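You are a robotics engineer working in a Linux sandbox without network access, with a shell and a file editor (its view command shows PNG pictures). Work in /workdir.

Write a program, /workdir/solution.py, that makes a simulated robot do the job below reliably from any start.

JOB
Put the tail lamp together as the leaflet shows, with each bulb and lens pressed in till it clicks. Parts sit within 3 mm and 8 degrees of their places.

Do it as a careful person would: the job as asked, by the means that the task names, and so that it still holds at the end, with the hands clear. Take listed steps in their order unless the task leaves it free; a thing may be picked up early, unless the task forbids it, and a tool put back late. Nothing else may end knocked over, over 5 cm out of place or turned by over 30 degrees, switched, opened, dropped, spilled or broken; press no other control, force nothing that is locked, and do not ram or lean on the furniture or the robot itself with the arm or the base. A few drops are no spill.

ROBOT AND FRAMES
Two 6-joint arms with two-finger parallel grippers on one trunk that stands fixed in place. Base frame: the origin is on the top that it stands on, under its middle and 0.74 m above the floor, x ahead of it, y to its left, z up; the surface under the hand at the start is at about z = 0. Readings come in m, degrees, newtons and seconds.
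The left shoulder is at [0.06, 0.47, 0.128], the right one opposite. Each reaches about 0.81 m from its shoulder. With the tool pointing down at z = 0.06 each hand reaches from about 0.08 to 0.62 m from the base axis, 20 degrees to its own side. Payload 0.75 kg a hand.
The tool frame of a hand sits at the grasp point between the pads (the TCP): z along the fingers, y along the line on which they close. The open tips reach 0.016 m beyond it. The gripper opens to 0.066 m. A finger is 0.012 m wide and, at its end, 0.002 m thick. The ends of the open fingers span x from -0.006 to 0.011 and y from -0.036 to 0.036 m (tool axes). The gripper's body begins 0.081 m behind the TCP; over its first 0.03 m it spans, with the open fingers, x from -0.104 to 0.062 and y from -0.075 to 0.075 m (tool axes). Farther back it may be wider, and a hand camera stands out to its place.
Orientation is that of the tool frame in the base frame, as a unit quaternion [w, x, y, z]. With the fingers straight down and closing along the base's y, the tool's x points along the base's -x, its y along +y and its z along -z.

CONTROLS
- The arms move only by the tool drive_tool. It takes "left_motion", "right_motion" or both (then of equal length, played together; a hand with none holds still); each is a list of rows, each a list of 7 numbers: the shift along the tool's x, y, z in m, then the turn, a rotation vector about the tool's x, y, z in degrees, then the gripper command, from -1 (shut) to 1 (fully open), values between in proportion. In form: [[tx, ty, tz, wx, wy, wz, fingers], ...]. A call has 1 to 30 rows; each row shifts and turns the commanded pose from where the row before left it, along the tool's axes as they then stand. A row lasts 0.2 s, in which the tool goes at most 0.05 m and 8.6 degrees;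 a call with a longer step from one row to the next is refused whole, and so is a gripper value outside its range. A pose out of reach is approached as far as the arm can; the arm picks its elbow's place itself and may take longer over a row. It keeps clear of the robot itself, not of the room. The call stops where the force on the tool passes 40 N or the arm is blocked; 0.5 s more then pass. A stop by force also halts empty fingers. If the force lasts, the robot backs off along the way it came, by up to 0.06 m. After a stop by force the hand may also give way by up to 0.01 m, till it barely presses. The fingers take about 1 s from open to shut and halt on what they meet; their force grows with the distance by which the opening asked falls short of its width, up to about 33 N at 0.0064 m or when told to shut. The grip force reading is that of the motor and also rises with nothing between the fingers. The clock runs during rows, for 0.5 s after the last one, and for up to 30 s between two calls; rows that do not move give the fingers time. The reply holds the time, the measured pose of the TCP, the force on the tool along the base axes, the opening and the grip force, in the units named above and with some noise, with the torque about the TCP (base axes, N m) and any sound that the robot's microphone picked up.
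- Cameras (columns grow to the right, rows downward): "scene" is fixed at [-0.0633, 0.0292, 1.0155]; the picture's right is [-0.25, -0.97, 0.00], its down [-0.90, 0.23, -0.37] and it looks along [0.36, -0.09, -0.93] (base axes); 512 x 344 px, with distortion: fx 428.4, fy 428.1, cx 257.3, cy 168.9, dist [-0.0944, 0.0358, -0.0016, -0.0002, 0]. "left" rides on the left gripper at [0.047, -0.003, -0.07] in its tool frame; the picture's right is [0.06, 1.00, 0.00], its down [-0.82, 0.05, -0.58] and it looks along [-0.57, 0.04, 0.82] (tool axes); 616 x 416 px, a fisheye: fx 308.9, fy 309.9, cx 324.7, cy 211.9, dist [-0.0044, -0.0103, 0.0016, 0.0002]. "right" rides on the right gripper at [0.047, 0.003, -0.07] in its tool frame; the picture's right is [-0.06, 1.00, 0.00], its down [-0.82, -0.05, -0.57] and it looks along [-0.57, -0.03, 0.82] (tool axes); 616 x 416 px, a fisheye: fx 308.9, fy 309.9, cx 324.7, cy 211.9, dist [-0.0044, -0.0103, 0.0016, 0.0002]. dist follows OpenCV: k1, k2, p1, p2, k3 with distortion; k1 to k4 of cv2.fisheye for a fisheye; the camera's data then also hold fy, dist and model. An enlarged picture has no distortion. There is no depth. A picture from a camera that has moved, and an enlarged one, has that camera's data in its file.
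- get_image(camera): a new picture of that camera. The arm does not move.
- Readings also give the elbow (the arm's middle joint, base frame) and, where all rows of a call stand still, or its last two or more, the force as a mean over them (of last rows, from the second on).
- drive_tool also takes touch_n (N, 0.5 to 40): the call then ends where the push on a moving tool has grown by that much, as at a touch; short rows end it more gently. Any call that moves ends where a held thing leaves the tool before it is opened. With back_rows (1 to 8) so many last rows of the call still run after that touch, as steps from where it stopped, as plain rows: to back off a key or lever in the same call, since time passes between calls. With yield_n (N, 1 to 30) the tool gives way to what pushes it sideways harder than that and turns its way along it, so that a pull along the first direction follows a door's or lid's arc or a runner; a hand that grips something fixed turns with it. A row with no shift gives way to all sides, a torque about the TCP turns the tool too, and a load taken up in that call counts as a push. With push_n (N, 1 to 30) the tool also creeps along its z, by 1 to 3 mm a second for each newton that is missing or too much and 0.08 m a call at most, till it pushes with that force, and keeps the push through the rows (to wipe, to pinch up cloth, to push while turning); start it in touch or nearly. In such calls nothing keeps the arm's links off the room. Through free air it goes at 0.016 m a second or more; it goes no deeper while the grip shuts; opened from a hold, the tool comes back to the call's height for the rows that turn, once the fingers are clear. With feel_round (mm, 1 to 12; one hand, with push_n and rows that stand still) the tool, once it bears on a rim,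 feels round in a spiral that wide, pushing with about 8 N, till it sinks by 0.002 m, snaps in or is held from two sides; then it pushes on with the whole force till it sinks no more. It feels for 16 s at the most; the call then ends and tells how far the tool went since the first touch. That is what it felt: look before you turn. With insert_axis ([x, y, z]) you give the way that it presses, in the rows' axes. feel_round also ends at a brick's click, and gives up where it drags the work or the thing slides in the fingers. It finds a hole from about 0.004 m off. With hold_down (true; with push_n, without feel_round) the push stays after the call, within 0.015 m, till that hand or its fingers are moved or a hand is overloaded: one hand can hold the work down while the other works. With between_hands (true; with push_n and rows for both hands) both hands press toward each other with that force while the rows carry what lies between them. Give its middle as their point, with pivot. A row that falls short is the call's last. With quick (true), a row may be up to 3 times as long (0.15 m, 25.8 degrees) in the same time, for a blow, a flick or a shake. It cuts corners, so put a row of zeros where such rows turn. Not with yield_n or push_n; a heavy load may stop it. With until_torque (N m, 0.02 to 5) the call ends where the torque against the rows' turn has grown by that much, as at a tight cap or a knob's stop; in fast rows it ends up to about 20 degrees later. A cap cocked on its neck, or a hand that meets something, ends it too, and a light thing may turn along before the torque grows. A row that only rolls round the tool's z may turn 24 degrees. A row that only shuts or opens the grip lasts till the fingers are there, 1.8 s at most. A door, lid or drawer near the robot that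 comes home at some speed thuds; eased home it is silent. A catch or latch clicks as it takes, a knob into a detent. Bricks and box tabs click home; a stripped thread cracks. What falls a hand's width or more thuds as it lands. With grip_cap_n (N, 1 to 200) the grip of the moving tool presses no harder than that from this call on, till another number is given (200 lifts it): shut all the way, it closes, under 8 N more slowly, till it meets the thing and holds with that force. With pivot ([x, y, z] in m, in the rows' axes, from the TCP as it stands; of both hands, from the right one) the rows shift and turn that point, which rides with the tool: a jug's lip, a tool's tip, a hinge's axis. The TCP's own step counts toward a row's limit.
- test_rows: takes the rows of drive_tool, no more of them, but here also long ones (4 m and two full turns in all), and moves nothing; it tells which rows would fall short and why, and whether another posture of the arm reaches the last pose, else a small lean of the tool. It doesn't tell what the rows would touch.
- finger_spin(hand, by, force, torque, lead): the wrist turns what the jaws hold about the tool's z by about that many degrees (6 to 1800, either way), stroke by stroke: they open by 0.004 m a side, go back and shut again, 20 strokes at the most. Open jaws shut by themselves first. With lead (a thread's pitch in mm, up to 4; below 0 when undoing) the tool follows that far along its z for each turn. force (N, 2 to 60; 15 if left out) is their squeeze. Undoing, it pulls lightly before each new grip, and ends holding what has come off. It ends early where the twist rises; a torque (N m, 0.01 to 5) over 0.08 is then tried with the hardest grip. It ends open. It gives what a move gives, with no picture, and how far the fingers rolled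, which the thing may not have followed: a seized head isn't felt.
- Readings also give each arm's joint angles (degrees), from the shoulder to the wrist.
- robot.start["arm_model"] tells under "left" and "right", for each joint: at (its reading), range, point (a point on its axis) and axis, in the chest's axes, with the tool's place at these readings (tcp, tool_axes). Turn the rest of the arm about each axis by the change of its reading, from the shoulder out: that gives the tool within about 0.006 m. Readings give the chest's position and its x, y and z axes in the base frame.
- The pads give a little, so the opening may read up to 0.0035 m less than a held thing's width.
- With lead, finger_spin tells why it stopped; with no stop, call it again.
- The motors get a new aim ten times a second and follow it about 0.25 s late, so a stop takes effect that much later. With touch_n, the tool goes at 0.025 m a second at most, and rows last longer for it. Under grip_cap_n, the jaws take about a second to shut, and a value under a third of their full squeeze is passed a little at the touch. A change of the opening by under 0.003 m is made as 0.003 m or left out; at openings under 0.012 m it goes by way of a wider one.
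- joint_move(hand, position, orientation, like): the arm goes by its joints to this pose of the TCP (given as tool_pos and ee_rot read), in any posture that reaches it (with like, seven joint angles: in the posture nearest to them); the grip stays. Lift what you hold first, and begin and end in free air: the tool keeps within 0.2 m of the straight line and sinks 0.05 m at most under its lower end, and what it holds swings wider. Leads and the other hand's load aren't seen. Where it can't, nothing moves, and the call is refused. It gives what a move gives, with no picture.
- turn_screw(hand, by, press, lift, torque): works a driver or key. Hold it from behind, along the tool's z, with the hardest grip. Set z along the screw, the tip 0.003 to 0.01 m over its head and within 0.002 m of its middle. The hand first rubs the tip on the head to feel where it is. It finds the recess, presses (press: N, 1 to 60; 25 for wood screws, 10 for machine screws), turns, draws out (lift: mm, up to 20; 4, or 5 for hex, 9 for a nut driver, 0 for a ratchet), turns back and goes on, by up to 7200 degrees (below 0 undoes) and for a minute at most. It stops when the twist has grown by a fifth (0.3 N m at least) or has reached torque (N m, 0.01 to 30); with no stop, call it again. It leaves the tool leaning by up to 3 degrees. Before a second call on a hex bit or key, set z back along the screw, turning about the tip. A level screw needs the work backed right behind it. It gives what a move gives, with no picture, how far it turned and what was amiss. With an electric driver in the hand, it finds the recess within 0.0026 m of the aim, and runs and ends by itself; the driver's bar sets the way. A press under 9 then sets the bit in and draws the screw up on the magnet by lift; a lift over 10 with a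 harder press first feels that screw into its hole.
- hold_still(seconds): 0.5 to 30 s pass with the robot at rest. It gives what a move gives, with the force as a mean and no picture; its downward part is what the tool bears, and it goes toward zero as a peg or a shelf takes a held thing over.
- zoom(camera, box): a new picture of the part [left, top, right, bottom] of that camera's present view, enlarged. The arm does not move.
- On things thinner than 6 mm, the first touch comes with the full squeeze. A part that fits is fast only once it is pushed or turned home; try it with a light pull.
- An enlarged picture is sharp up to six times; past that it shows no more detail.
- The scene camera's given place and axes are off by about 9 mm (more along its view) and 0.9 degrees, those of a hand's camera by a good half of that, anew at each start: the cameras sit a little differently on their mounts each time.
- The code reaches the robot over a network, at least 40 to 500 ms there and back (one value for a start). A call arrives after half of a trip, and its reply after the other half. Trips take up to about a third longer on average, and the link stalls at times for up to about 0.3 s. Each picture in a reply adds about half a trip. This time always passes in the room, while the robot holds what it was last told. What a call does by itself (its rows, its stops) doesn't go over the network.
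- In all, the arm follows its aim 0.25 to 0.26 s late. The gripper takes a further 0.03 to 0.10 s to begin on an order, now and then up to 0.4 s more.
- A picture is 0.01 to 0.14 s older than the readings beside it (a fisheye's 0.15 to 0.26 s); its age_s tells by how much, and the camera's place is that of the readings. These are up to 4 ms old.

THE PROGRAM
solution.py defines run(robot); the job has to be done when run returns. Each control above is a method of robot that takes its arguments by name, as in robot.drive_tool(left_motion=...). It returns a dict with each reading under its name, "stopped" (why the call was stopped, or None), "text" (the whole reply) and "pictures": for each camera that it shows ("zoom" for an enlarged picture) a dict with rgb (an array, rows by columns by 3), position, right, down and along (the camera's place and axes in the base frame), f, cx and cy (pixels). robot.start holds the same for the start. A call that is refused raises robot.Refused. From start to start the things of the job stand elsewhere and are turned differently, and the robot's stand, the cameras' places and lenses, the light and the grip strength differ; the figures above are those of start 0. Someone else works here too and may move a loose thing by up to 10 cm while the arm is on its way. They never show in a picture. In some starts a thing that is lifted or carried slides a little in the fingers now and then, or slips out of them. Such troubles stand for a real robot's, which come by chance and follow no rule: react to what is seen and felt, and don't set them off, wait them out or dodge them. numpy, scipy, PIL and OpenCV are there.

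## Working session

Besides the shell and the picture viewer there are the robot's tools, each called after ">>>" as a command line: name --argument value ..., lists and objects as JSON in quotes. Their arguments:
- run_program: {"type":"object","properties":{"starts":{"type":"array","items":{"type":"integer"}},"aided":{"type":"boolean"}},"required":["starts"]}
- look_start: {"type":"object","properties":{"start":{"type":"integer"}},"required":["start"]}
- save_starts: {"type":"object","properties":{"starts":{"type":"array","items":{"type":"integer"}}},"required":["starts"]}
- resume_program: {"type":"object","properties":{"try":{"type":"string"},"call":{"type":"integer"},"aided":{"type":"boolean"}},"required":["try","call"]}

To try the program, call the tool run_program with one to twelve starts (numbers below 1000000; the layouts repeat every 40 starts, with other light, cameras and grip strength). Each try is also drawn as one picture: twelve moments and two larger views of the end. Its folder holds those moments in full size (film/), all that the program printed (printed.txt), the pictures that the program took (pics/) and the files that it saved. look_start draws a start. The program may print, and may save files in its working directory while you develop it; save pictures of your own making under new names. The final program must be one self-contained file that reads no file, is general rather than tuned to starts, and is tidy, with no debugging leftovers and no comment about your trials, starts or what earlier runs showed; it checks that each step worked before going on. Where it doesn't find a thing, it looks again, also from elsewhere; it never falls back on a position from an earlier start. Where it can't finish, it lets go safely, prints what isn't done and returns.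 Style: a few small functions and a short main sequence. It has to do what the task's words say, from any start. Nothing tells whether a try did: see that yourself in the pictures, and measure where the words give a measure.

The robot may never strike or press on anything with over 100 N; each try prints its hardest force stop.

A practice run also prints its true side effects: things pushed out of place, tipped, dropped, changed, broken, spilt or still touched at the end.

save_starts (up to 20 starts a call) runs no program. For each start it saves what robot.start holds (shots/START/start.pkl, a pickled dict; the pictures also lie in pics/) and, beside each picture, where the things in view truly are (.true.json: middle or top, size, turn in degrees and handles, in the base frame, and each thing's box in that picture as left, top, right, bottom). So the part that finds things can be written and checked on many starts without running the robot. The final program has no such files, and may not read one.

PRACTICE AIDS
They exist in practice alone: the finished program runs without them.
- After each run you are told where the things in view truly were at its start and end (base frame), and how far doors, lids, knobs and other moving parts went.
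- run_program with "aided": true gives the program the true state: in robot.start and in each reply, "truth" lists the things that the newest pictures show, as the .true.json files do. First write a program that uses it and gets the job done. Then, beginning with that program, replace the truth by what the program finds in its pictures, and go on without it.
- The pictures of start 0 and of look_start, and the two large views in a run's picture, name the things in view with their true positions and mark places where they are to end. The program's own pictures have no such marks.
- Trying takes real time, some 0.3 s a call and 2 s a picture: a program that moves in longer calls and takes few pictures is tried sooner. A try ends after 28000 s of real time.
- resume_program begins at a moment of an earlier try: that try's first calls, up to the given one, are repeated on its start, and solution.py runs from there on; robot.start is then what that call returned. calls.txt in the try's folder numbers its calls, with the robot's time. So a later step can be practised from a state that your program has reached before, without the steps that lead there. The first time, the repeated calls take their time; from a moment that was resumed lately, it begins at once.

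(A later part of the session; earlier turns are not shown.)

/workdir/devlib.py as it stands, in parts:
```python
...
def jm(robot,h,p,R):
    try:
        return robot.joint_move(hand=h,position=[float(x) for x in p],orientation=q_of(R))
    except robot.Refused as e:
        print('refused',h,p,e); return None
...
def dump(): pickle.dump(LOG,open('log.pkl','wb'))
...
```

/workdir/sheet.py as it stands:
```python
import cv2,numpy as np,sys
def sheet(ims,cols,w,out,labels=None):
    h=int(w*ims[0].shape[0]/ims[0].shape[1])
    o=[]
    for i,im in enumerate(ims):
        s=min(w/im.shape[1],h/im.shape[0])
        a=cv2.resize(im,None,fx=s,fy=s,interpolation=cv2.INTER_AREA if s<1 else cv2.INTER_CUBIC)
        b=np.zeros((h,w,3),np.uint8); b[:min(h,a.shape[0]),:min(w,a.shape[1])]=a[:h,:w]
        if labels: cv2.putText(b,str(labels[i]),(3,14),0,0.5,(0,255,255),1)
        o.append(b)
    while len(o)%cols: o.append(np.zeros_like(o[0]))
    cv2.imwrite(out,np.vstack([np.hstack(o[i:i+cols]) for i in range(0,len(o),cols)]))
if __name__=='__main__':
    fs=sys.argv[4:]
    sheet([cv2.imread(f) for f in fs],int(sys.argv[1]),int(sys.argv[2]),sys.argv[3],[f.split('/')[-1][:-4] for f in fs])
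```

View /workdir/v/a.png

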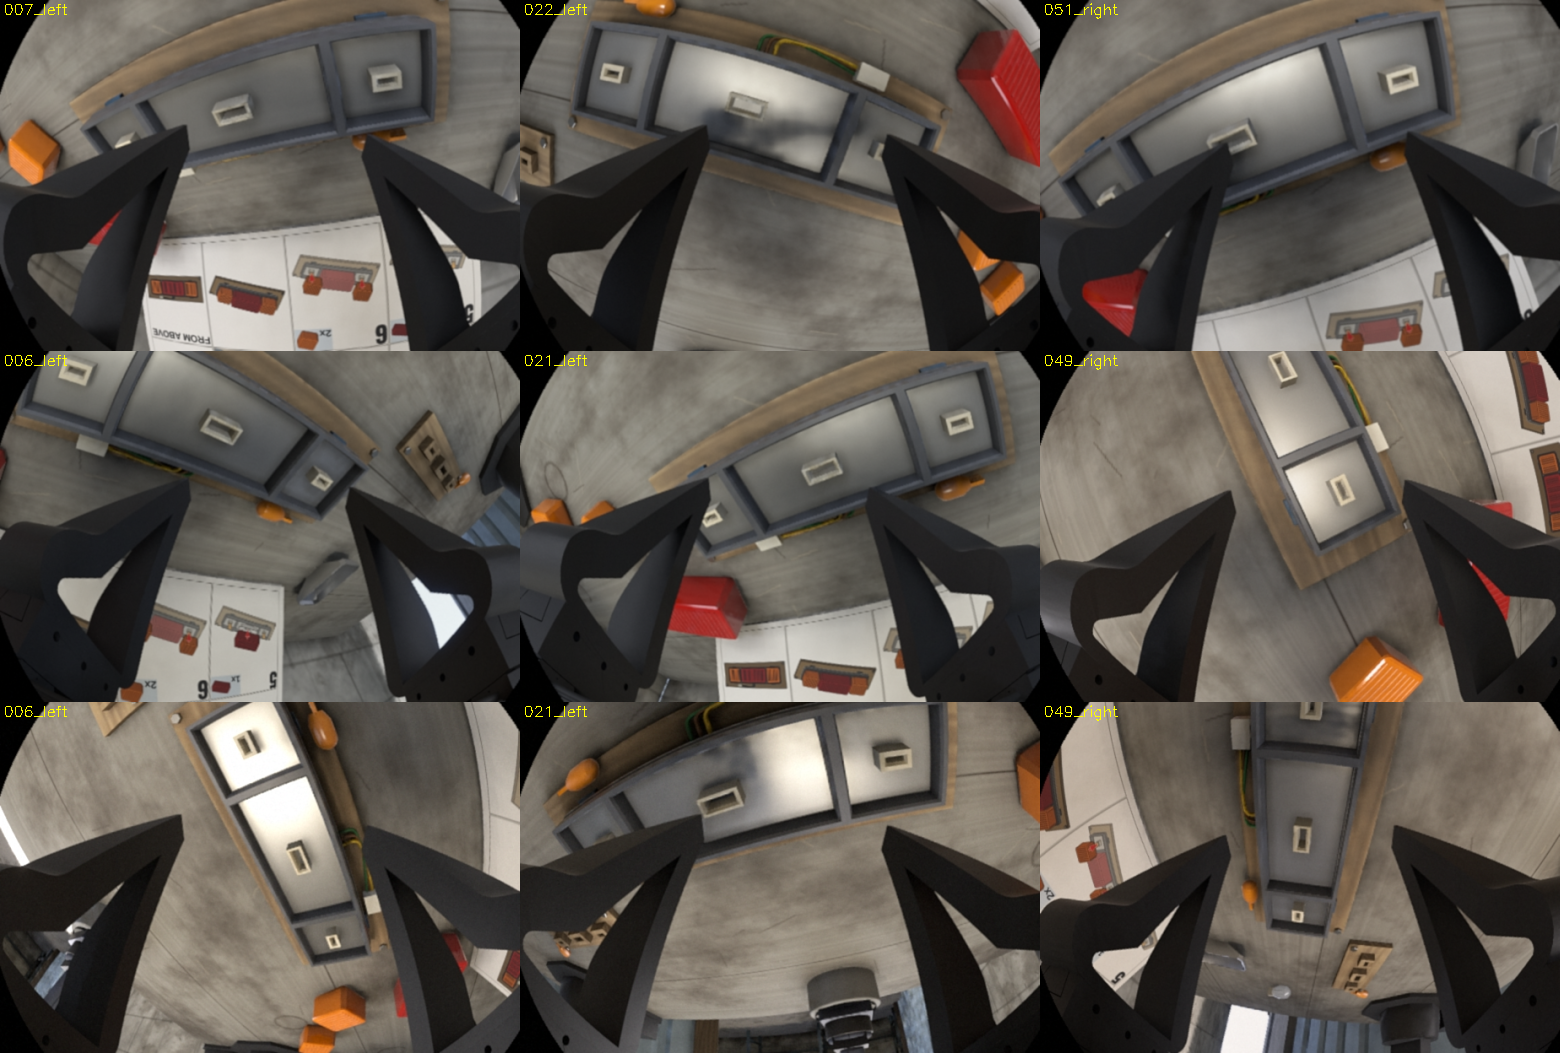

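View /workdir/v/b.png

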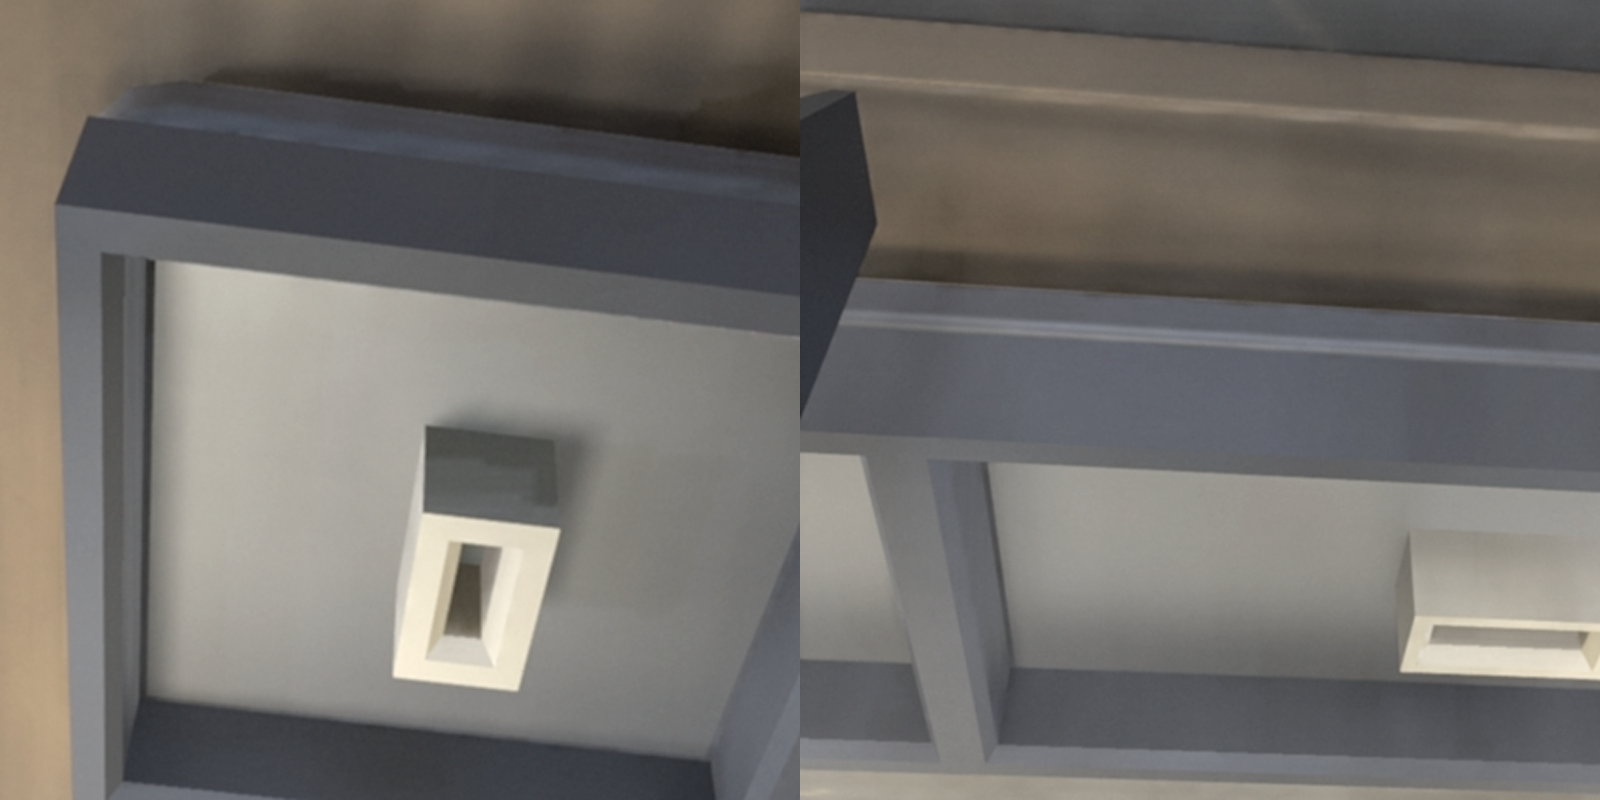

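```bash
cd /workdir; cat > vis.py <<'E'
import numpy as np, cv2
from scipy.spatial import ConvexHull
from scipy.spatial.transform import Rotation
MM = 0.001

def pose(rot=np.eye(3), pos=(0, 0, 0)):
    T = np.eye(4); T[:3, :3] = rot; T[:3, 3] = pos
    return T
def turn(axis, deg): return Rotation.from_euler(axis, deg, degrees=True).as_matrix()
def apply(T, pts): return np.asarray(pts) @ T[:3, :3].T + T[:3, 3]
inv = np.linalg.inv
def twist(x): return pose(Rotation.from_rotvec(x[3:]).as_matrix(), x[:3])
def untwist(T): return np.r_[T[:3, 3], Rotation.from_matrix(T[:3, :3]).as_rotvec()]
def unit(v): return v / (np.linalg.norm(v, axis=-1, keepdims=True) + 1e-12)

# brightness and warmth (red less blue) that each material shows; None: anything
LOOK = {'table': (0, 0), 'wood': (0, 1), 'wall': (-1, -0.2), 'floor': (0.5, 0), 'socket': None, 'amber': (0, 3), 'red': (0, 3),
        'chrome': None, 'glass': None, 'hand': None}
MATS = list(LOOK)

class Model:
    def __init__(self, solids, step=3):
        self.planes, self.mats, self.pairs, verts, self.frac = [], [], [], [], []
        n = 0
        for mat, pts in solids:
            pts = np.array(pts, float) * MM
            hull = ConvexHull(pts)
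            self.planes.append(np.unique(hull.equations.round(6), axis=0)); self.mats.append(MATS.index(mat))
            for f, tri in enumerate(hull.simplices):
                for k, g in enumerate(hull.neighbors[f]):
                    if g > f and hull.equations[f, :3] @ hull.equations[g, :3] < 0.999:
                        a, b = np.delete(tri, k)
                        m = max(1, round(np.linalg.norm(pts[a] - pts[b]) / (step * MM * (0.5 if mat == 'socket' else 1))))
                        self.pairs += [(a + n, b + n)] * m; self.frac += list((np.arange(m) + 0.5) / m)
            verts.append(pts); n += len(pts)
        self.pairs, self.frac = np.array(self.pairs), np.array(self.frac)[:, None]
        self.verts = np.vstack(verts)
        self.pts = self.samples(self.verts); self.dirs = unit(self.verts[self.pairs[:, 1]] - self.verts[self.pairs[:, 0]])
    def samples(self, v): return v[self.pairs[:, 0]] * (1 - self.frac) + v[self.pairs[:, 1]] * self.frac
    def cast(self, origin, rays):
        depth, mat, top = np.full(len(rays), np.inf), np.zeros(len(rays), int), np.zeros(len(rays), bool)
        for planes, m in zip(self.planes, self.mats):
            slope = rays @ planes[:, :3].T
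            t = -(planes[:, :3] @ origin + planes[:, 3]) / np.where(abs(slope) < 1e-9, 1e-9, slope)
            enter = np.where(slope < -1e-9, t, -np.inf)
            near, far = enter.max(1), np.where(slope < -1e-9, np.inf, t).min(1)
            hit = (near < far) & (far > 0) & (near < depth)
            depth[hit], mat[hit], top[hit] = near[hit], m, planes[enter[hit].argmax(1), 2] > 0.99
        return depth, mat, top

class View:
    def __init__(self, pic):
        self.pic = pic
        u, _, vt = np.linalg.svd(np.array([pic['right'], pic['down'], pic['along']]).T)
        self.T = pose(u @ vt, pic['position'])
        self.rgb = np.asarray(pic['rgb'], np.float32)
        self.f = np.array([pic['f'], pic.get('fy', pic['f'])]); self.c = np.array([pic['cx'], pic['cy']])
        self.kind, self.dist = pic.get('model'), pic.get('dist')
        self.size = np.array(self.rgb.shape[1::-1])
    def project(self, X):
        X = np.asarray(X, float); z = np.maximum(X[..., 2:], 1e-4)
        if self.kind == 'fisheye':
            r = np.linalg.norm(X[..., :2], axis=-1, keepdims=True) + 1e-12
            a = np.arctan2(r, X[..., 2:])
            xy = X[..., :2] / r * a * np.polyval([*self.dist[::-1], 1], a * a)
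        elif self.kind == 'radial':
            k1, k2, p1, p2, k3 = self.dist
            xy = X[..., :2] / z; x, y = xy[..., 0], xy[..., 1]; r2 = np.minimum(x * x + y * y, 2)
            xy = xy * np.polyval([k3, k2, k1, 1], r2)[..., None] + np.stack([2*p1*x*y + p2*(r2 + 2*x*x), p1*(r2 + 2*y*y) + 2*p2*x*y], -1)
        else: xy = X[..., :2] / z
        return xy * self.f + self.c
    def inside(self, X, uv, margin=3):
        ok = ((uv > margin) & (uv < self.size - 1 - margin)).all(-1)
        return ok & (X[..., 2] > 0.45 * np.linalg.norm(X, axis=-1))
    def sample(self, uv, img=None):
        uv = np.asarray(uv, np.float32)
        return cv2.remap(self.rgb if img is None else img, uv[..., 0], uv[..., 1], cv2.INTER_CUBIC, borderMode=cv2.BORDER_REPLICATE)

def cast_all(bodies, rays):
    depth, mat, top = np.full(len(rays), np.inf), np.zeros(len(rays), int), np.zeros(len(rays), bool)
    for model, T in bodies:
        d, m, t = model.cast(inv(T)[:3, 3], rays @ T[:3, :3])
        hit = d < depth
        depth[hit], mat[hit], top[hit] = d[hit], m[hit], t[hit]
    return depth, mat, top

def outline(view, model, T, others=()):
    """Edge points that show between two materials; T: model in the camera frame."""
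    X = apply(T, model.pts); uv = view.project(X)
    idx = np.flatnonzero(view.inside(X, uv)); X = X[idx]
    dist = np.linalg.norm(X, axis=1)
    side = unit(np.cross(X, model.dirs[idx] @ T[:3, :3].T)) * (dist[:, None] * 0.001)
    bodies = [(model, T), *others]
    d1, m1, t1 = cast_all(bodies, unit(X + side)); d2, m2, t2 = cast_all(bodies, unit(X - side))
    known = np.array([v is not None for v in LOOK.values()]); look = np.array([v or (0, 0) for v in LOOK.values()], float)
    creased = (m1 == m2) & (t1 != t2) & ~known[m1]
    hand = MATS.index('hand')
    keep = ((m1 != m2) | creased) & (np.minimum(d1, d2) > dist - 0.0012) & (m1 != hand) & (m2 != hand)
    step = unit(look[m1] - look[m2]) * (known[m1] & known[m2])[:, None]
    along = view.project(X + model.dirs[idx] @ T[:3, :3].T * 1e-4) - uv[idx]
    normal = unit(along[:, ::-1] * [1, -1]); normal *= np.sign(((view.project(X + side) - uv[idx]) * normal).sum(1))[:, None]
    return idx[keep], uv[idx][keep], normal[keep], step[keep], np.stack([m1, m2], 1)[keep]

def features(rgb):
    s = rgb.mean(-1) + 25
    return np.stack([np.log(s), 2.0 * (rgb[..., 0] - rgb[..., 2]) / s], -1).astype(np.float32)

def seek(view, uv, normal, step, reach, blur):
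    img = features(cv2.GaussianBlur(view.rgb, (0, 0), blur))
    ds = max(0.5, blur / 2); s = np.arange(-round(reach / ds) - 2, round(reach / ds) + 3) * ds
    prof = view.sample(uv[:, None] + normal[:, None] * s[:, None], img)
    grad = (prof[:, 2:] - prof[:, :-2]) / (2 * ds) * np.hypot(blur, 0.8) * 2.5; s = s[1:-1]
    g = np.where(step.any(1)[:, None], (grad * step[:, None]).sum(2), np.linalg.norm(grad, axis=2))
    peak = (g[:, 1:-1] >= g[:, :-2]) & (g[:, 1:-1] > g[:, 2:])
    k = (peak * np.sqrt(np.maximum(g[:, 1:-1], 0)) * np.exp(-0.5 * (s[1:-1] / reach) ** 2)).argmax(1) + 1
    i = np.arange(len(k)); a, b, c = g[i, k - 1], g[i, k], g[i, k + 1]
    off = s[k] + ds * np.clip(0.5 * (a - c) / np.minimum(a - 2 * b + c, -1e-9), -1, 1)
    return off, np.clip(b / 0.15, 0, 1) * peak[i, k - 1] * (b > 0.03)

def shift_search(view, model, T, others, reach, rolls=(0,), blur=1.5):
    """The small turn of the camera that lays the outline best on the picture's edges."""
    idx, uv, normal, step, _ = outline(view, model, T, others)
    if len(idx) < 10: return T, 0
    pick = np.linspace(0, len(idx) - 1, min(len(idx), 300)).astype(int)
    idx, normal, step = idx[pick], normal[pick], step[pick]
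    img = features(cv2.GaussianBlur(view.rgb, (0, 0), blur))
    gx, gy = (cv2.Sobel(img, -1, *d, scale=blur * 2.5 / 8) for d in ((1, 0), (0, 1)))
    X = apply(T, model.pts[idx]); axis = unit(X.mean(0))
    e1 = unit(np.cross(axis, [0, 1, 0])); e2 = np.cross(axis, e1)
    g = np.arange(-reach, reach + 0.1, blur * 1.2) / view.f[0]
    grid = (g[:, None, None] * e1 + g[None, :, None] * e2).reshape(-1, 3)
    best = (-1, T)
    for roll in rolls:
        R = Rotation.from_rotvec(grid).as_matrix() @ Rotation.from_rotvec(axis * np.radians(roll)).as_matrix()
        p = np.clip(view.project(np.einsum('gij,nj->gni', R, X)).round().astype(int), 0, view.size - 1)
        d = gx[p[..., 1], p[..., 0]] * normal[:, :1] + gy[p[..., 1], p[..., 0]] * normal[:, 1:]
        score = np.clip(np.where(step.any(1), (d * step).sum(2), 0.6 * np.linalg.norm(d, axis=2)), -0.1, 0.25).mean(1)
        if score.max() > best[0]: best = (score.max(), pose(R[score.argmax()]) @ T)
    return best[1], best[0]

def fit(view, model, T, others=(), prior=None, sigma=(.02, .02, .02, .2, .2, .2), reaches=(8, 5, 3, 2, 2), px=1.0):
    prior = T if prior is None else prior; W = np.diag(1 / np.array(sigma) ** 2)
    for reach in reaches:
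        reach *= px
        idx, uv, normal, step, mats = outline(view, model, T, others)
        if len(idx) < 10: return T, 0, None
        off, w = seek(view, uv, normal, step, reach, max(0.7, reach / 5))
        goal, P = uv + normal * off[:, None], model.pts[idx]
        for _ in range(4):
            res = lambda T: ((view.project(apply(T, P)) - goal) * normal).sum(1)
            r = res(T); J = np.stack([(res(T @ twist(e * 1e-6)) - r) / 1e-6 for e in np.eye(6)], 1)
            k = w / (1 + (r / (0.25 * reach)) ** 2) ** 2 / (reach * 0.6) ** 2
            H = J.T @ (J * k[:, None]) + W
            T = T @ twist(-np.linalg.solve(H, J.T @ (k * r) + W @ untwist(inv(prior) @ T)))
    r = res(T)
    return T, float(np.mean((abs(r) < 0.8 * px) * (w > 0))), dict(idx=idx, goal=goal, normal=normal, w=w, r=r, H=H, mats=mats)

def draw(view, model, T, others=(), scale=2, img=None, col=(0, 255, 0)):
    if img is None: img = cv2.resize(np.ascontiguousarray(view.pic['rgb'][..., ::-1]), None, fx=scale, fy=scale, interpolation=cv2.INTER_CUBIC)
    idx, uv, normal, step, _ = outline(view, model, T, others)
    for p, s in zip(uv, step): cv2.circle(img, tuple((((p + .5) * scale - .5) * 8).round().astype(int)), 8, col if s.any() else (255, 0, 255), -1, cv2.LINE_AA, 3)
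    return img

def box(hx, hy, z0, z1, y=0, x=0): return [(x + a * hx, y + b * hy, z) for a in (-1, 1) for b in (-1, 1) for z in (z0, z1)]
def slab(profile, lo, hi, axis): return [(u, w, z) if axis == 'x' else (w, u, z) for u, z in profile for w in (lo, hi)]
E
cat > hmodel.py <<'E'
from vis import *
HP=dict(bx=50,by=140,bz=10,ox=33,oy=120,top=27,floor=16,ix=27,m=55,s0=62,s1=114,cw=1.5,ch=4,sy=88,sx1=5.5,sy1=10.5,sz1=25,sx2=5.5,sy2=9,sz2=25,px=33,py=120)
def housing_solids(p):
    g=type('P',(),p); T,F,c,h=g.top,g.floor,g.cw,g.ch
    S=[('wood',box(g.bx,g.by,0,g.bz)),('wall',box(g.px,g.py,g.bz,F-1.5)),('floor',box(g.ix+1,g.s1+1,F-1,F))]
    for s in (-1,1):
        S.append(('wall',slab([(s*g.ox,F-1.6),(s*g.ox,T),(s*(g.ix+c),T),(s*g.ix,T-h),(s*g.ix,F-1.6)],-g.oy,g.oy,'x')))
        S.append(('wall',slab([(s*g.oy,F-1.6),(s*g.oy,T),(s*(g.s1+c),T),(s*g.s1,T-h),(s*g.s1,F-1.6)],-g.ox,g.ox,'y')))
        S.append(('wall',slab([(s*g.s0,F-1.6),(s*g.s0,T-h),(s*(g.s0-c),T),(s*(g.m+c),T),(s*g.m,T-h),(s*g.m,F-1.6)],-g.ox+1,g.ox-1,'y')))
        S.append(('socket',box(g.sx2,g.sy2,F,g.sz2,s*g.sy)))
    S.append(('socket',box(g.sx1,g.sy1,F,g.sz1)))
    return S
def hand_model(gap=66):
    S=[]
    for s in (-1,1):
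        y=gap/2
        S.append(('hand',[(x,s*(y+d),19) for x in (-9,9) for d in (-2.5,6)]+[(x,s*(y+d),-60) for x in (-32,32) for d in (-2.5,45)]))
    return Model(S,step=100)
CAM={'left':pose(np.array([[.06,1,0],[-.82,.05,-.58],[-.57,.04,.82]]).T,(.047,-.003,-.07))}
def R_of(q): return Rotation.from_quat([q[1],q[2],q[3],q[0]]).as_matrix()
def tool(r,h): return pose(R_of(r[h+'_ee_rot']),r[h+'_tool_pos'])
E
cat > t2.py <<'E'
from hmodel import *
import pickle,time
from sheet import sheet
M=Model(housing_solids(HP)); HM=hand_model(); print(len(M.pts))
TH=pose(turn('z',-1),(.318,.034,0))
ims=[];out=[]
for s in (0,40,80):
  for i,L in enumerate(pickle.load(open(f'runs/007_start{s}/log.pkl','rb'))):
    t=time.time()
    v=View(L['pic']); oth=[(HM,inv(v.T)@tool(L['r'],L['h']))]
    T0=inv(v.T)@TH
    T1,sc=shift_search(v,M,T0,oth,40,(-6,-3,0,3,6),2.5)
    T,q,info=fit(v,M,T1,oth)
    print(s,i,L['h'],round(sc,3),round(q,2),(untwist(inv(TH)@v.T@T)*[1e3,1e3,1e3,57.3,57.3,57.3]).round(1),round(time.time()-t,2))
    ims.append(draw(v,M,T,oth)); out.append((s,L,T,q))
pickle.dump(out,open('cal.pkl','wb'))
sheet(ims[:24:4],2,780,'v/a.png')
E
python3 t2.py
```

```text
3036
0 0 left 0.143 0.52 [-0.8 -4.9  2.6 -0.  -1.1 -2.1] 0.38
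0 1 left 0.154 0.61 [-0.4 -1.4 -0.4  1.2  0.6 -1.6] 0.38
0 2 left 0.148 0.61 [-2.   0.3 -1.   0.6 -1.9 -0.8] 0.33
0 3 left 0.16 0.55 [-7.7 -2.5 -4.   1.2 -0.2 -1.7] 0.36
0 4 left 0.145 0.44 [ 2.2 -5.   0.7 -1.7  1.6 -0.1] 0.36
0 5 left 0.173 0.57 [ 2.3  1.  -3.5  1.1 -1.4 -0.6] 0.36
0 6 left 0.165 0.46 [ 0.5 -3.   0.   0.8 -2.2 -1.1] 0.37
0 7 left 0.163 0.58 [ 3.3  1.   1.3  1.4 -0.4 -0.7] 0.37
0 8 left 0.181 0.59 [ 3.1 -1.8  1.2  2.3 -0.5 -0.9] 0.36
0 9 left 0.154 0.45 [ 2.3  4.   3.7  1.5 -1.1 -0.6] 0.36
0 10 left 0.177 0.61 [ 3.6 -1.2 -0.3  1.1  2.4 -0.5] 0.33
0 11 left 0.16 0.53 [ 0.8 -1.7  4.9  1.   2.1 -0.3] 0.37
0 12 right 0.199 0.55 [-3.  -3.3  1.1 -0.7 -1.   2.7] 0.36
0 13 right 0.187 0.52 [-1.5 -2.7  1.6 -0.8  1.5  2.8] 0.36
0 14 right 0.144 0.52 [-3.   2.6  3.7 -0.2  1.8  2. ] 0.35
0 15 right 0.187 0.57 [-2.1 -3.9  0.1 -0.6 -0.4  2.2] 0.36
0 16 right 0.193 0.55 [-0.6 -3.2 -2.  -0.7 -1.9  2.1] 0.33
0 17 right 0.17 0.52 [ 0.8 -2.8  4.1 -0.8  2.7  2.4] 0.37
0 18 right 0.169 0.65 [ 1.2 -3.8 -1.7 -0.4 -1.   2.3] 0.36
0 19 right 0.19 0.58 [ 2.  -5.3 -0.2  0.4 -4.8  1.7] 0.34
0 20 right 0.141 0.51 [-2.   1.5  3.5 -0.5  1.4  2.6] 0.36
0 21 right 0.17 0.65 [-1.8 -3.5  3.6 -0.1 -3.6  2.5] 0.35
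0 22 right 0.207 0.56 [-1.3 -3.2  0.1 -0.6 -1.4  2.3] 0.37
0 23 right 0.189 0.61 [-2.4 -2.6 -1.1 -0.2 -0.8  2.9] 0.36
40 0 left 0.147 0.52 [ 4.6  3.5 -0.8  1.6 -1.8 -1.5] 0.39
40 1 left 0.128 0.55 [ 3.6 -0.4 -2.5  1.4  3.2 -1. ] 0.36
40 2 left 0.139 0.51 [ 2.8 -2.6 -3.8  0.9  1.4 -2.5] 0.34
40 3 left 0.135 0.54 [ 5.7 -3.  -2.7  3.2 -1.4 -1.8] 0.36
40 4 left 0.139 0.41 [ -5.5 -10.5   1.4  -1.9   2.1  -4.3] 0.36
40 5 left 0.123 0.61 [ 2.2 -8.8 -6.7 -1.2  1.1 -4.5] 0.34
40 6 left 0.155 0.49 [ 0.5  5.7  0.   2.6 -3.8 -2.7] 0.35
40 7 left 0.117 0.43 [-2.6 -9.4  2.2 -3.5  2.7 -5.2] 0.37
40 8 left 0.152 0.63 [-1.9 -0.2 -9.3  0.9  0.1 -1.3] 0.35
40 9 left 0.096 0.38 [ -2.2 -12.5   3.2  -1.7  -0.9  -2.8] 0.37
40 10 left 0.121 0.54 [ 9.3 -1.4  0.2  1.8  1.2 -1.5] 0.36
40 11 left 0.153 0.46 [ 8.  -1.1 -0.4 -0.6 -0.9 -1.7] 0.35
40 12 right 0.21 0.56 [-2.3  0.5 -4.2 -0.9 -1.9  2.4] 0.37
40 13 right 0.183 0.64 [ 0.7 -5.1  0.5  0.6 -3.2  2.2] 0.38
40 14 right 0.185 0.55 [ 0.5 -3.6 -0.1 -0.2 -1.5  2.3] 0.36
40 15 right 0.192 0.66 [-2.8  0.2 -3.9 -1.  -3.5  2.4] 0.33
40 16 right 0.19 0.62 [ 0.2 -2.3 -1.5 -0.4 -4.   2.5] 0.36
40 17 right 0.187 0.57 [-2.3 -0.4  1.3 -0.6  1.   2.7] 0.33
40 18 right 0.171 0.68 [-0.8 -3.1 -1.4 -0.1  2.4  2.7] 0.34
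40 19 right 0.173 0.65 [-1.1  2.8 -4.1 -0.8  1.1  1.9] 0.34
40 20 right 0.115 0.7 [-0.2 -0.5  4.6 -0.5  3.4  2.5] 0.34
40 21 right 0.167 0.62 [ 2.4 -1.2 -2.6 -1.8  1.8  1.5] 0.35
40 22 right 0.143 0.49 [-1.  -1.   3.6  0.4  3.1  3.2] 0.32
40 23 right 0.133 0.41 [ 3.4 -1.7  3.1 -2.  -0.2  2.3] 0.32
80 0 left 0.164 0.51 [ 0.6  7.7 -2.7  0.2 -2.9 -1.5] 0.31
80 1 left 0.202 0.64 [ 1.4  6.1 -1.4  2.4 -2.6 -1.8] 0.31
80 2 left 0.167 0.66 [-2.5  0.6  4.5  3.1  1.6 -0.8] 0.28
80 3 left 0.166 0.59 [-2.2 -0.5  2.   0.5  2.  -2. ] 0.28
80 4 left 0.154 0.55 [-6.9  1.   1.   2.5  1.5 -2.2] 0.28
80 5 left 0.154 0.51 [ 4.1 -0.2 -0.2 -0.3 -3.  -0.7] 0.29
80 6 left 0.193 0.6 [-1.3  2.2  0.4  2.7  2.5 -1.8] 0.35
80 7 left 0.153 0.47 [ 6.8 -3.7 -0.3  0.1 -4.2 -0.6] 0.35
80 8 left 0.153 0.53 [-5.2  1.5 -0.4  0.8 -0.3 -2.2] 0.37
80 9 left 0.15 0.57 [ 1.6 -4.5  1.   0.3 -1.7 -1.7] 0.35
80 10 left 0.14 0.61 [-6.9  1.   2.9  2.   1.9 -1.9] 0.36
80 11 left 0.202 0.62 [ 2.7  5.4  0.3  1.5 -4.2 -1.9] 0.33
80 12 right 0.138 0.58 [-3.6 -0.1 -5.  -0.1  1.5  2.3] 0.35
80 13 right 0.126 0.57 [-1.9 -4.1  1.6 -0.5  5.2  1.3] 0.37
80 14 right 0.161 0.62 [ 0.7 -1.2 -5.7 -0.   0.9  2.2] 0.32
80 15 right 0.164 0.58 [-4.8 -2.5 -6.7 -1.6  1.1  2.7] 0.35
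80 16 right 0.159 0.55 [ 4.2 -7.2 -0.  -2.7 -5.4  3. ] 0.34
80 17 right 0.199 0.5 [ 1.7 -3.9 -6.7 -0.5  1.3  2.1] 0.32
80 18 right 0.133 0.55 [ 3.7  1.1 -2.3 -1.2  1.8  1.6] 0.3
80 19 right 0.176 0.61 [ 0.8 -0.9 -5.7 -0.6 -2.   1.9] 0.33
80 20 right 0.161 0.51 [ 2.7 -0.1 -0.5  0.6 -4.8  0.1] 0.32
80 21 right 0.144 0.52 [ 1.3 -2.9 -3.1 -1.3  1.8  1.7] 0.33
80 22 right 0.179 0.7 [-0.2 -5.8 -4.5 -1.4 -5.3  2.1] 0.34
80 23 right 0.189 0.5 [-1.4 -1.4 -9.3 -1.3  0.5  2.3] 0.34
```

View /workdir/v/a.png

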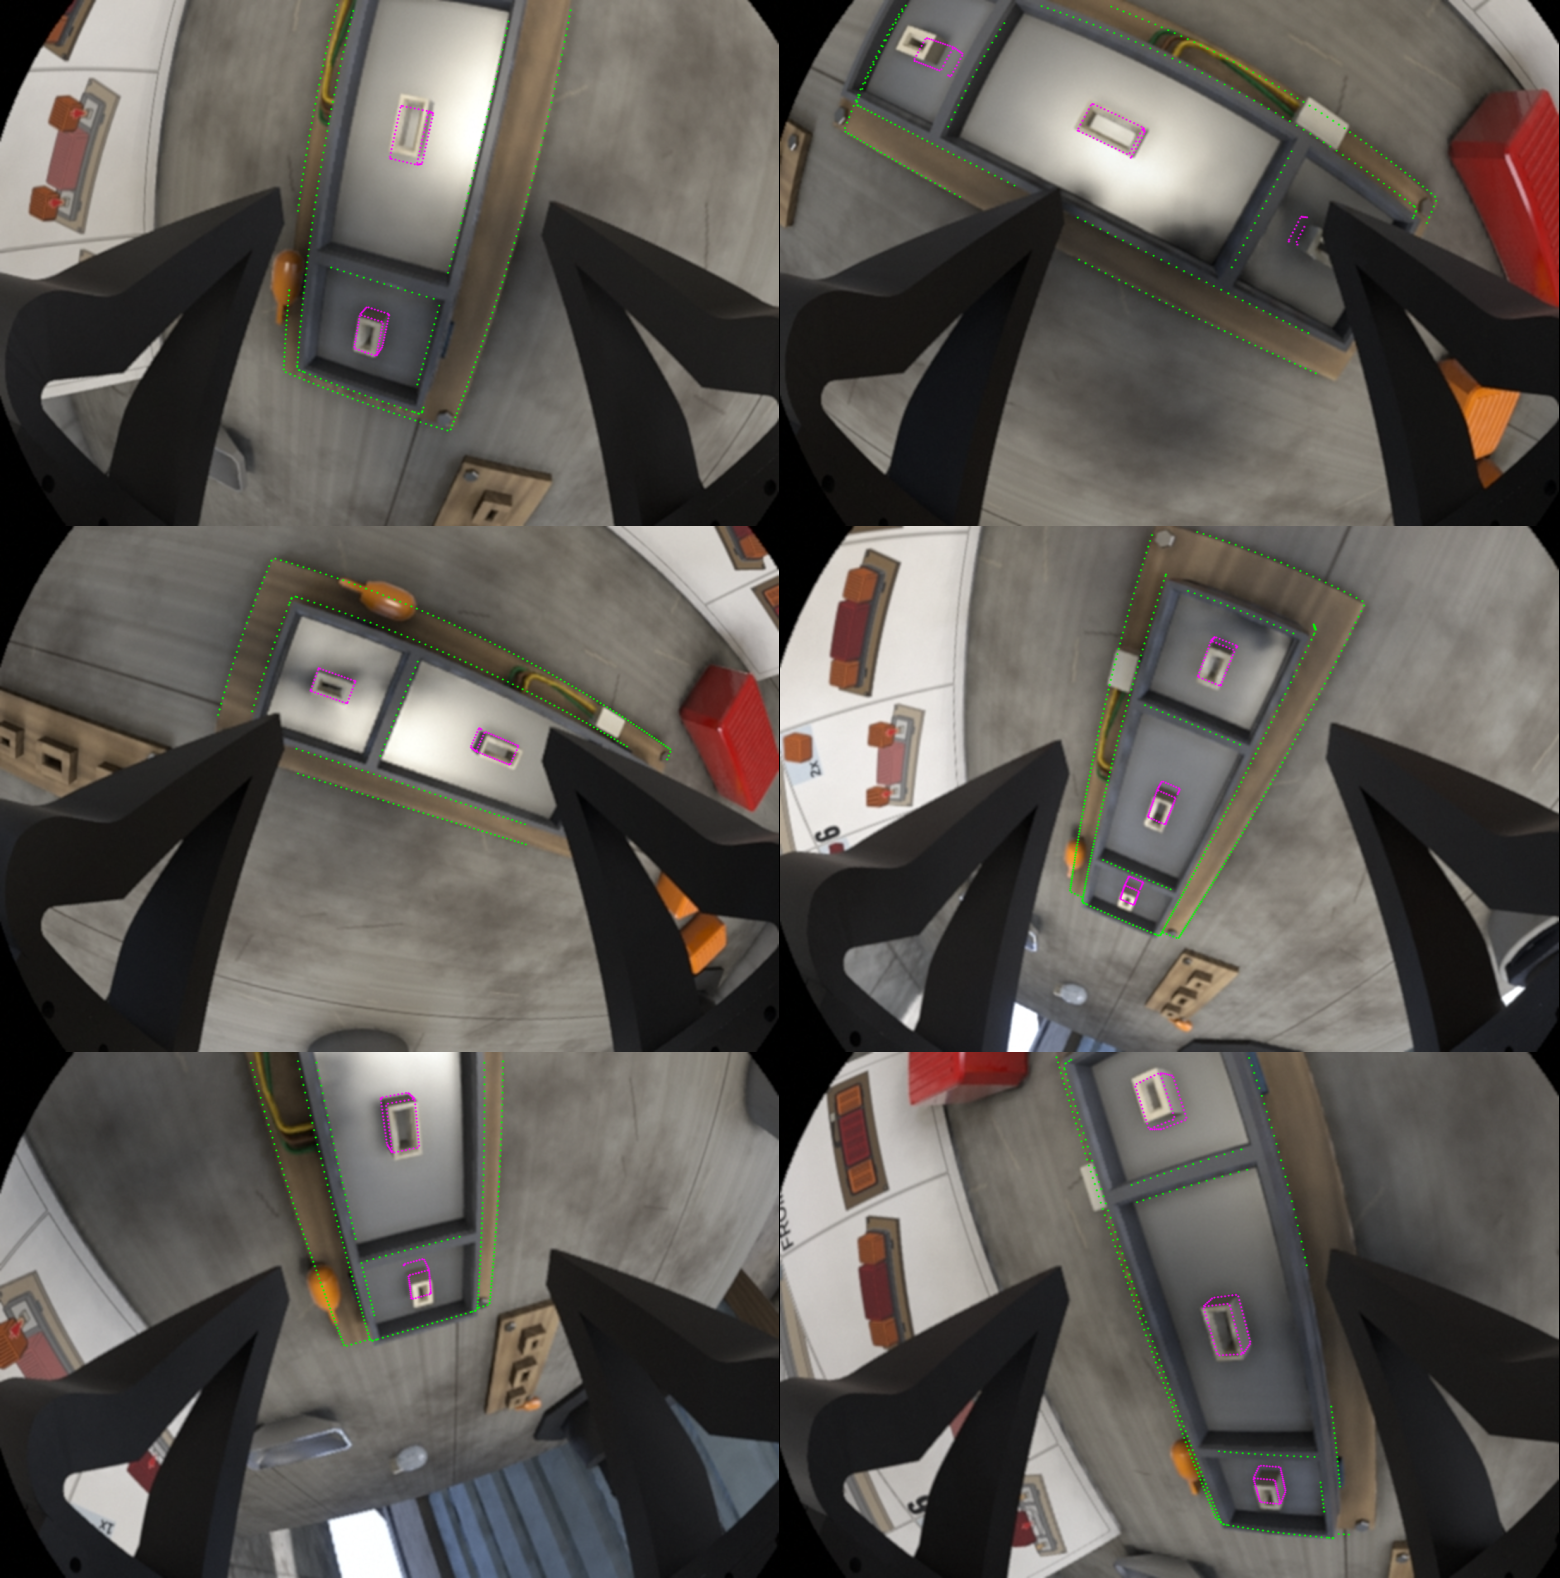

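```bash
cd /workdir; python3 - <<'E'
s=open('hmodel.py').read()
s=s.replace("('floor',box(g.ix+1,g.s1+1,F-1,F))]","('floor',box(g.ix,g.m,F-1,F))]").replace("        S.append(('socket',box(g.sx2","        S.append(('floor',box(g.ix,(g.s1-g.s0)/2,F-1,F,s*(g.s1+g.s0)/2)))\n        S.append(('socket',box(g.sx2")
s=s.replace("sy=88","sy=89").replace("s0=62,s1=114","s0=63,s1=115").replace("sz1=25","sz1=26").replace("sz2=25","sz2=26")
open('hmodel.py','w').write(s)
E
cat > ba.py <<'E'
from hmodel import *
def bundle(solids_fn,P,free,data,rounds,step=3,verbose=True,prior=3.0):
    """data: list of [view,T,others,px]"""
    for reach in rounds:
        M=Model(solids_fn(P),step)
        V=lambda p:np.vstack([np.array(s[1],float) for s in solids_fn(p)])*MM
        dP=[(M.samples(V({**P,k:P[k]+.01}))-M.pts)/.01 for k in free]
        A=np.eye(len(free))/prior**2;b=np.zeros(len(free));qs=[];rs=[]
        for d in data:
            v,T,oth,px=d[:4]
            kw=d[4] if len(d)>4 else {}
            T,q,I=fit(v,M,T,oth,reaches=(reach,reach),px=px,**kw); d[1]=T; qs.append(q)
            if I is None: continue
            idx=I['idx']; res=lambda T,Pts:((v.project(apply(T,Pts))-I['goal'])*I['normal']).sum(1)
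            r=res(T,M.pts[idx]); J=np.stack([(res(T@twist(e*1e-6),M.pts[idx])-r)/1e-6 for e in np.eye(6)],1)
            K=np.stack([(res(T,M.pts[idx]+x[idx]*.01)-r)/.01 for x in dP],1)
            k=I['w']/(1+(r/(0.3*reach*px))**2)**2/px**2
            Hjj=J.T@(J*k[:,None])+np.diag(1/np.array(kw.get('sigma',[1.]*6))**2);Hjk=J.T@(K*k[:,None])
            A+=K.T@(K*k[:,None])-Hjk.T@np.linalg.solve(Hjj,Hjk); b+=K.T@(k*r)-Hjk.T@np.linalg.solve(Hjj,J.T@(k*r)); rs.append(np.median(abs(r[I['w']>0]))/px)
        dx=-np.linalg.solve(A,b)*1.3
        for k,x in zip(free,dx): P[k]=float(P[k]+x)
        if verbose: print(reach,round(np.mean(qs),3),round(np.median(rs),3),' '.join(f'{k}={P[k]:.2f}' for k in free),flush=True)
    print('sd',' '.join(f'{k}={s:.2f}' for k,s in zip(free,np.sqrt(np.diag(np.linalg.inv(A))))))
    return P
E
cat > t3.py <<'E'
from ba import *
import pickle
from sheet import sheet
HM=hand_model(); out=pickle.load(open('cal.pkl','rb'))
data=[]
for s,L,T,q in out:
    v=View(L['pic']); data.append([v,T,[(HM,inv(v.T)@tool(L['r'],L['h']))],1.])
P=dict(HP); free=[k for k in P if k not in('by','bz')]
P=bundle(housing_solids,P,free,data[::2],[8,8,8,6,6,5,5,4,4,3,3,2,2,2])
M=Model(housing_solids(P))
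sheet([draw(d[0],M,d[1],d[2]) for d in data[:24:4]],2,780,'v/a.png')
pickle.dump(P,open('HP.pkl','wb'))
E
python3 t3.py
```

```text
8 0.479 0.852 bx=50.12 ox=32.25 oy=119.29 top=28.98 floor=19.19 ix=26.46 m=54.43 s0=63.07 s1=114.15 cw=1.13 ch=3.83 sy=88.68 sx1=5.41 sy1=10.56 sz1=29.17 sx2=5.24 sy2=8.81 sz2=29.38 px=32.17 py=119.25
8 0.598 0.598 bx=50.03 ox=31.82 oy=118.59 top=30.04 floor=20.71 ix=26.03 m=54.23 s0=62.84 s1=113.37 cw=0.75 ch=6.06 sy=88.10 sx1=5.38 sy1=10.75 sz1=30.80 sx2=5.18 sy2=8.72 sz2=31.03 px=31.62 py=117.86
8 0.629 0.548 bx=50.02 ox=31.71 oy=118.49 top=30.30 floor=20.90 ix=26.02 m=54.29 s0=62.85 s1=113.31 cw=0.68 ch=7.58 sy=88.06 sx1=5.38 sy1=10.93 sz1=31.15 sx2=5.19 sy2=8.72 sz2=31.28 px=31.52 py=117.49
6 0.707 0.425 bx=50.06 ox=31.62 oy=118.40 top=30.83 floor=21.13 ix=26.06 m=54.27 s0=62.73 s1=113.21 cw=0.69 ch=8.39 sy=87.93 sx1=5.45 sy1=10.99 sz1=31.51 sx2=5.19 sy2=8.65 sz2=31.57 px=31.28 py=116.96
6 0.72 0.402 bx=50.06 ox=31.60 oy=118.36 top=30.91 floor=21.17 ix=26.06 m=54.26 s0=62.75 s1=113.19 cw=0.72 ch=8.71 sy=87.92 sx1=5.47 sy1=11.00 sz1=31.55 sx2=5.19 sy2=8.65 sz2=31.60 px=31.17 py=116.99
5 0.744 0.387 bx=50.08 ox=31.55 oy=118.36 top=31.09 floor=21.21 ix=26.08 m=54.24 s0=62.69 s1=113.18 cw=0.74 ch=10.66 sy=87.89 sx1=5.48 sy1=11.00 sz1=31.61 sx2=5.19 sy2=8.63 sz2=31.65 px=31.04 py=116.85
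5 0.746 0.393 bx=50.09 ox=31.53 oy=118.31 top=31.18 floor=21.32 ix=26.04 m=54.17 s0=62.70 s1=113.10 cw=0.78 ch=9.87 sy=87.84 sx1=5.49 sy1=10.99 sz1=31.66 sx2=5.19 sy2=8.63 sz2=31.72 px=30.97 py=116.81
4 0.792 0.334 bx=50.10 ox=31.49 oy=118.32 top=31.30 floor=21.36 ix=26.03 m=54.17 s0=62.72 s1=113.08 cw=0.83 ch=9.93 sy=87.83 sx1=5.50 sy1=10.98 sz1=31.68 sx2=5.18 sy2=8.62 sz2=31.76 px=30.89 py=116.74
4 0.792 0.328 bx=50.11 ox=31.47 oy=118.32 top=31.35 floor=21.37 ix=26.03 m=54.18 s0=62.73 s1=113.08 cw=0.85 ch=9.97 sy=87.83 sx1=5.51 sy1=10.98 sz1=31.69 sx2=5.17 sy2=8.62 sz2=31.77 px=30.85 py=116.76
3 0.804 0.307 bx=50.13 ox=31.43 oy=118.33 top=31.42 floor=21.41 ix=26.03 m=54.18 s0=62.70 s1=113.07 cw=0.86 ch=10.01 sy=87.81 sx1=5.52 sy1=10.98 sz1=31.72 sx2=5.17 sy2=8.61 sz2=31.81 px=30.83 py=116.67
3 0.803 0.307 bx=50.13 ox=31.41 oy=118.32 top=31.46 floor=21.41 ix=26.03 m=54.17 s0=62.69 s1=113.07 cw=0.87 ch=10.04 sy=87.80 sx1=5.52 sy1=10.98 sz1=31.73 sx2=5.17 sy2=8.61 sz2=31.83 px=30.82 py=116.65
2 0.803 0.276 bx=50.14 ox=31.38 oy=118.32 top=31.50 floor=21.43 ix=26.03 m=54.17 s0=62.66 s1=113.07 cw=0.87 ch=10.07 sy=87.78 sx1=5.53 sy1=10.97 sz1=31.73 sx2=5.18 sy2=8.61 sz2=31.86 px=30.83 py=116.64
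2 0.801 0.273 bx=50.15 ox=31.35 oy=118.31 top=31.54 floor=21.45 ix=26.03 m=54.18 s0=62.65 s1=113.06 cw=0.87 ch=10.09 sy=87.78 sx1=5.54 sy1=10.96 sz1=31.74 sx2=5.18 sy2=8.60 sz2=31.88 px=30.85 py=116.63
2 0.802 0.276 bx=50.15 ox=31.32 oy=118.28 top=31.57 floor=21.46 ix=26.03 m=54.17 s0=62.65 s1=113.06 cw=0.88 ch=10.11 sy=87.77 sx1=5.54 sy1=10.96 sz1=31.74 sx2=5.18 sy2=8.60 sz2=31.89 px=30.86 py=116.62
sd bx=0.03 ox=0.03 oy=0.08 top=0.10 floor=0.09 ix=0.02 m=0.04 s0=0.05 s1=0.07 cw=0.04 ch=0.07 sy=0.06 sx1=0.02 sy1=0.03 sz1=0.11 sx2=0.02 sy2=0.03 sz2=0.10 px=0.06 py=0.18
```

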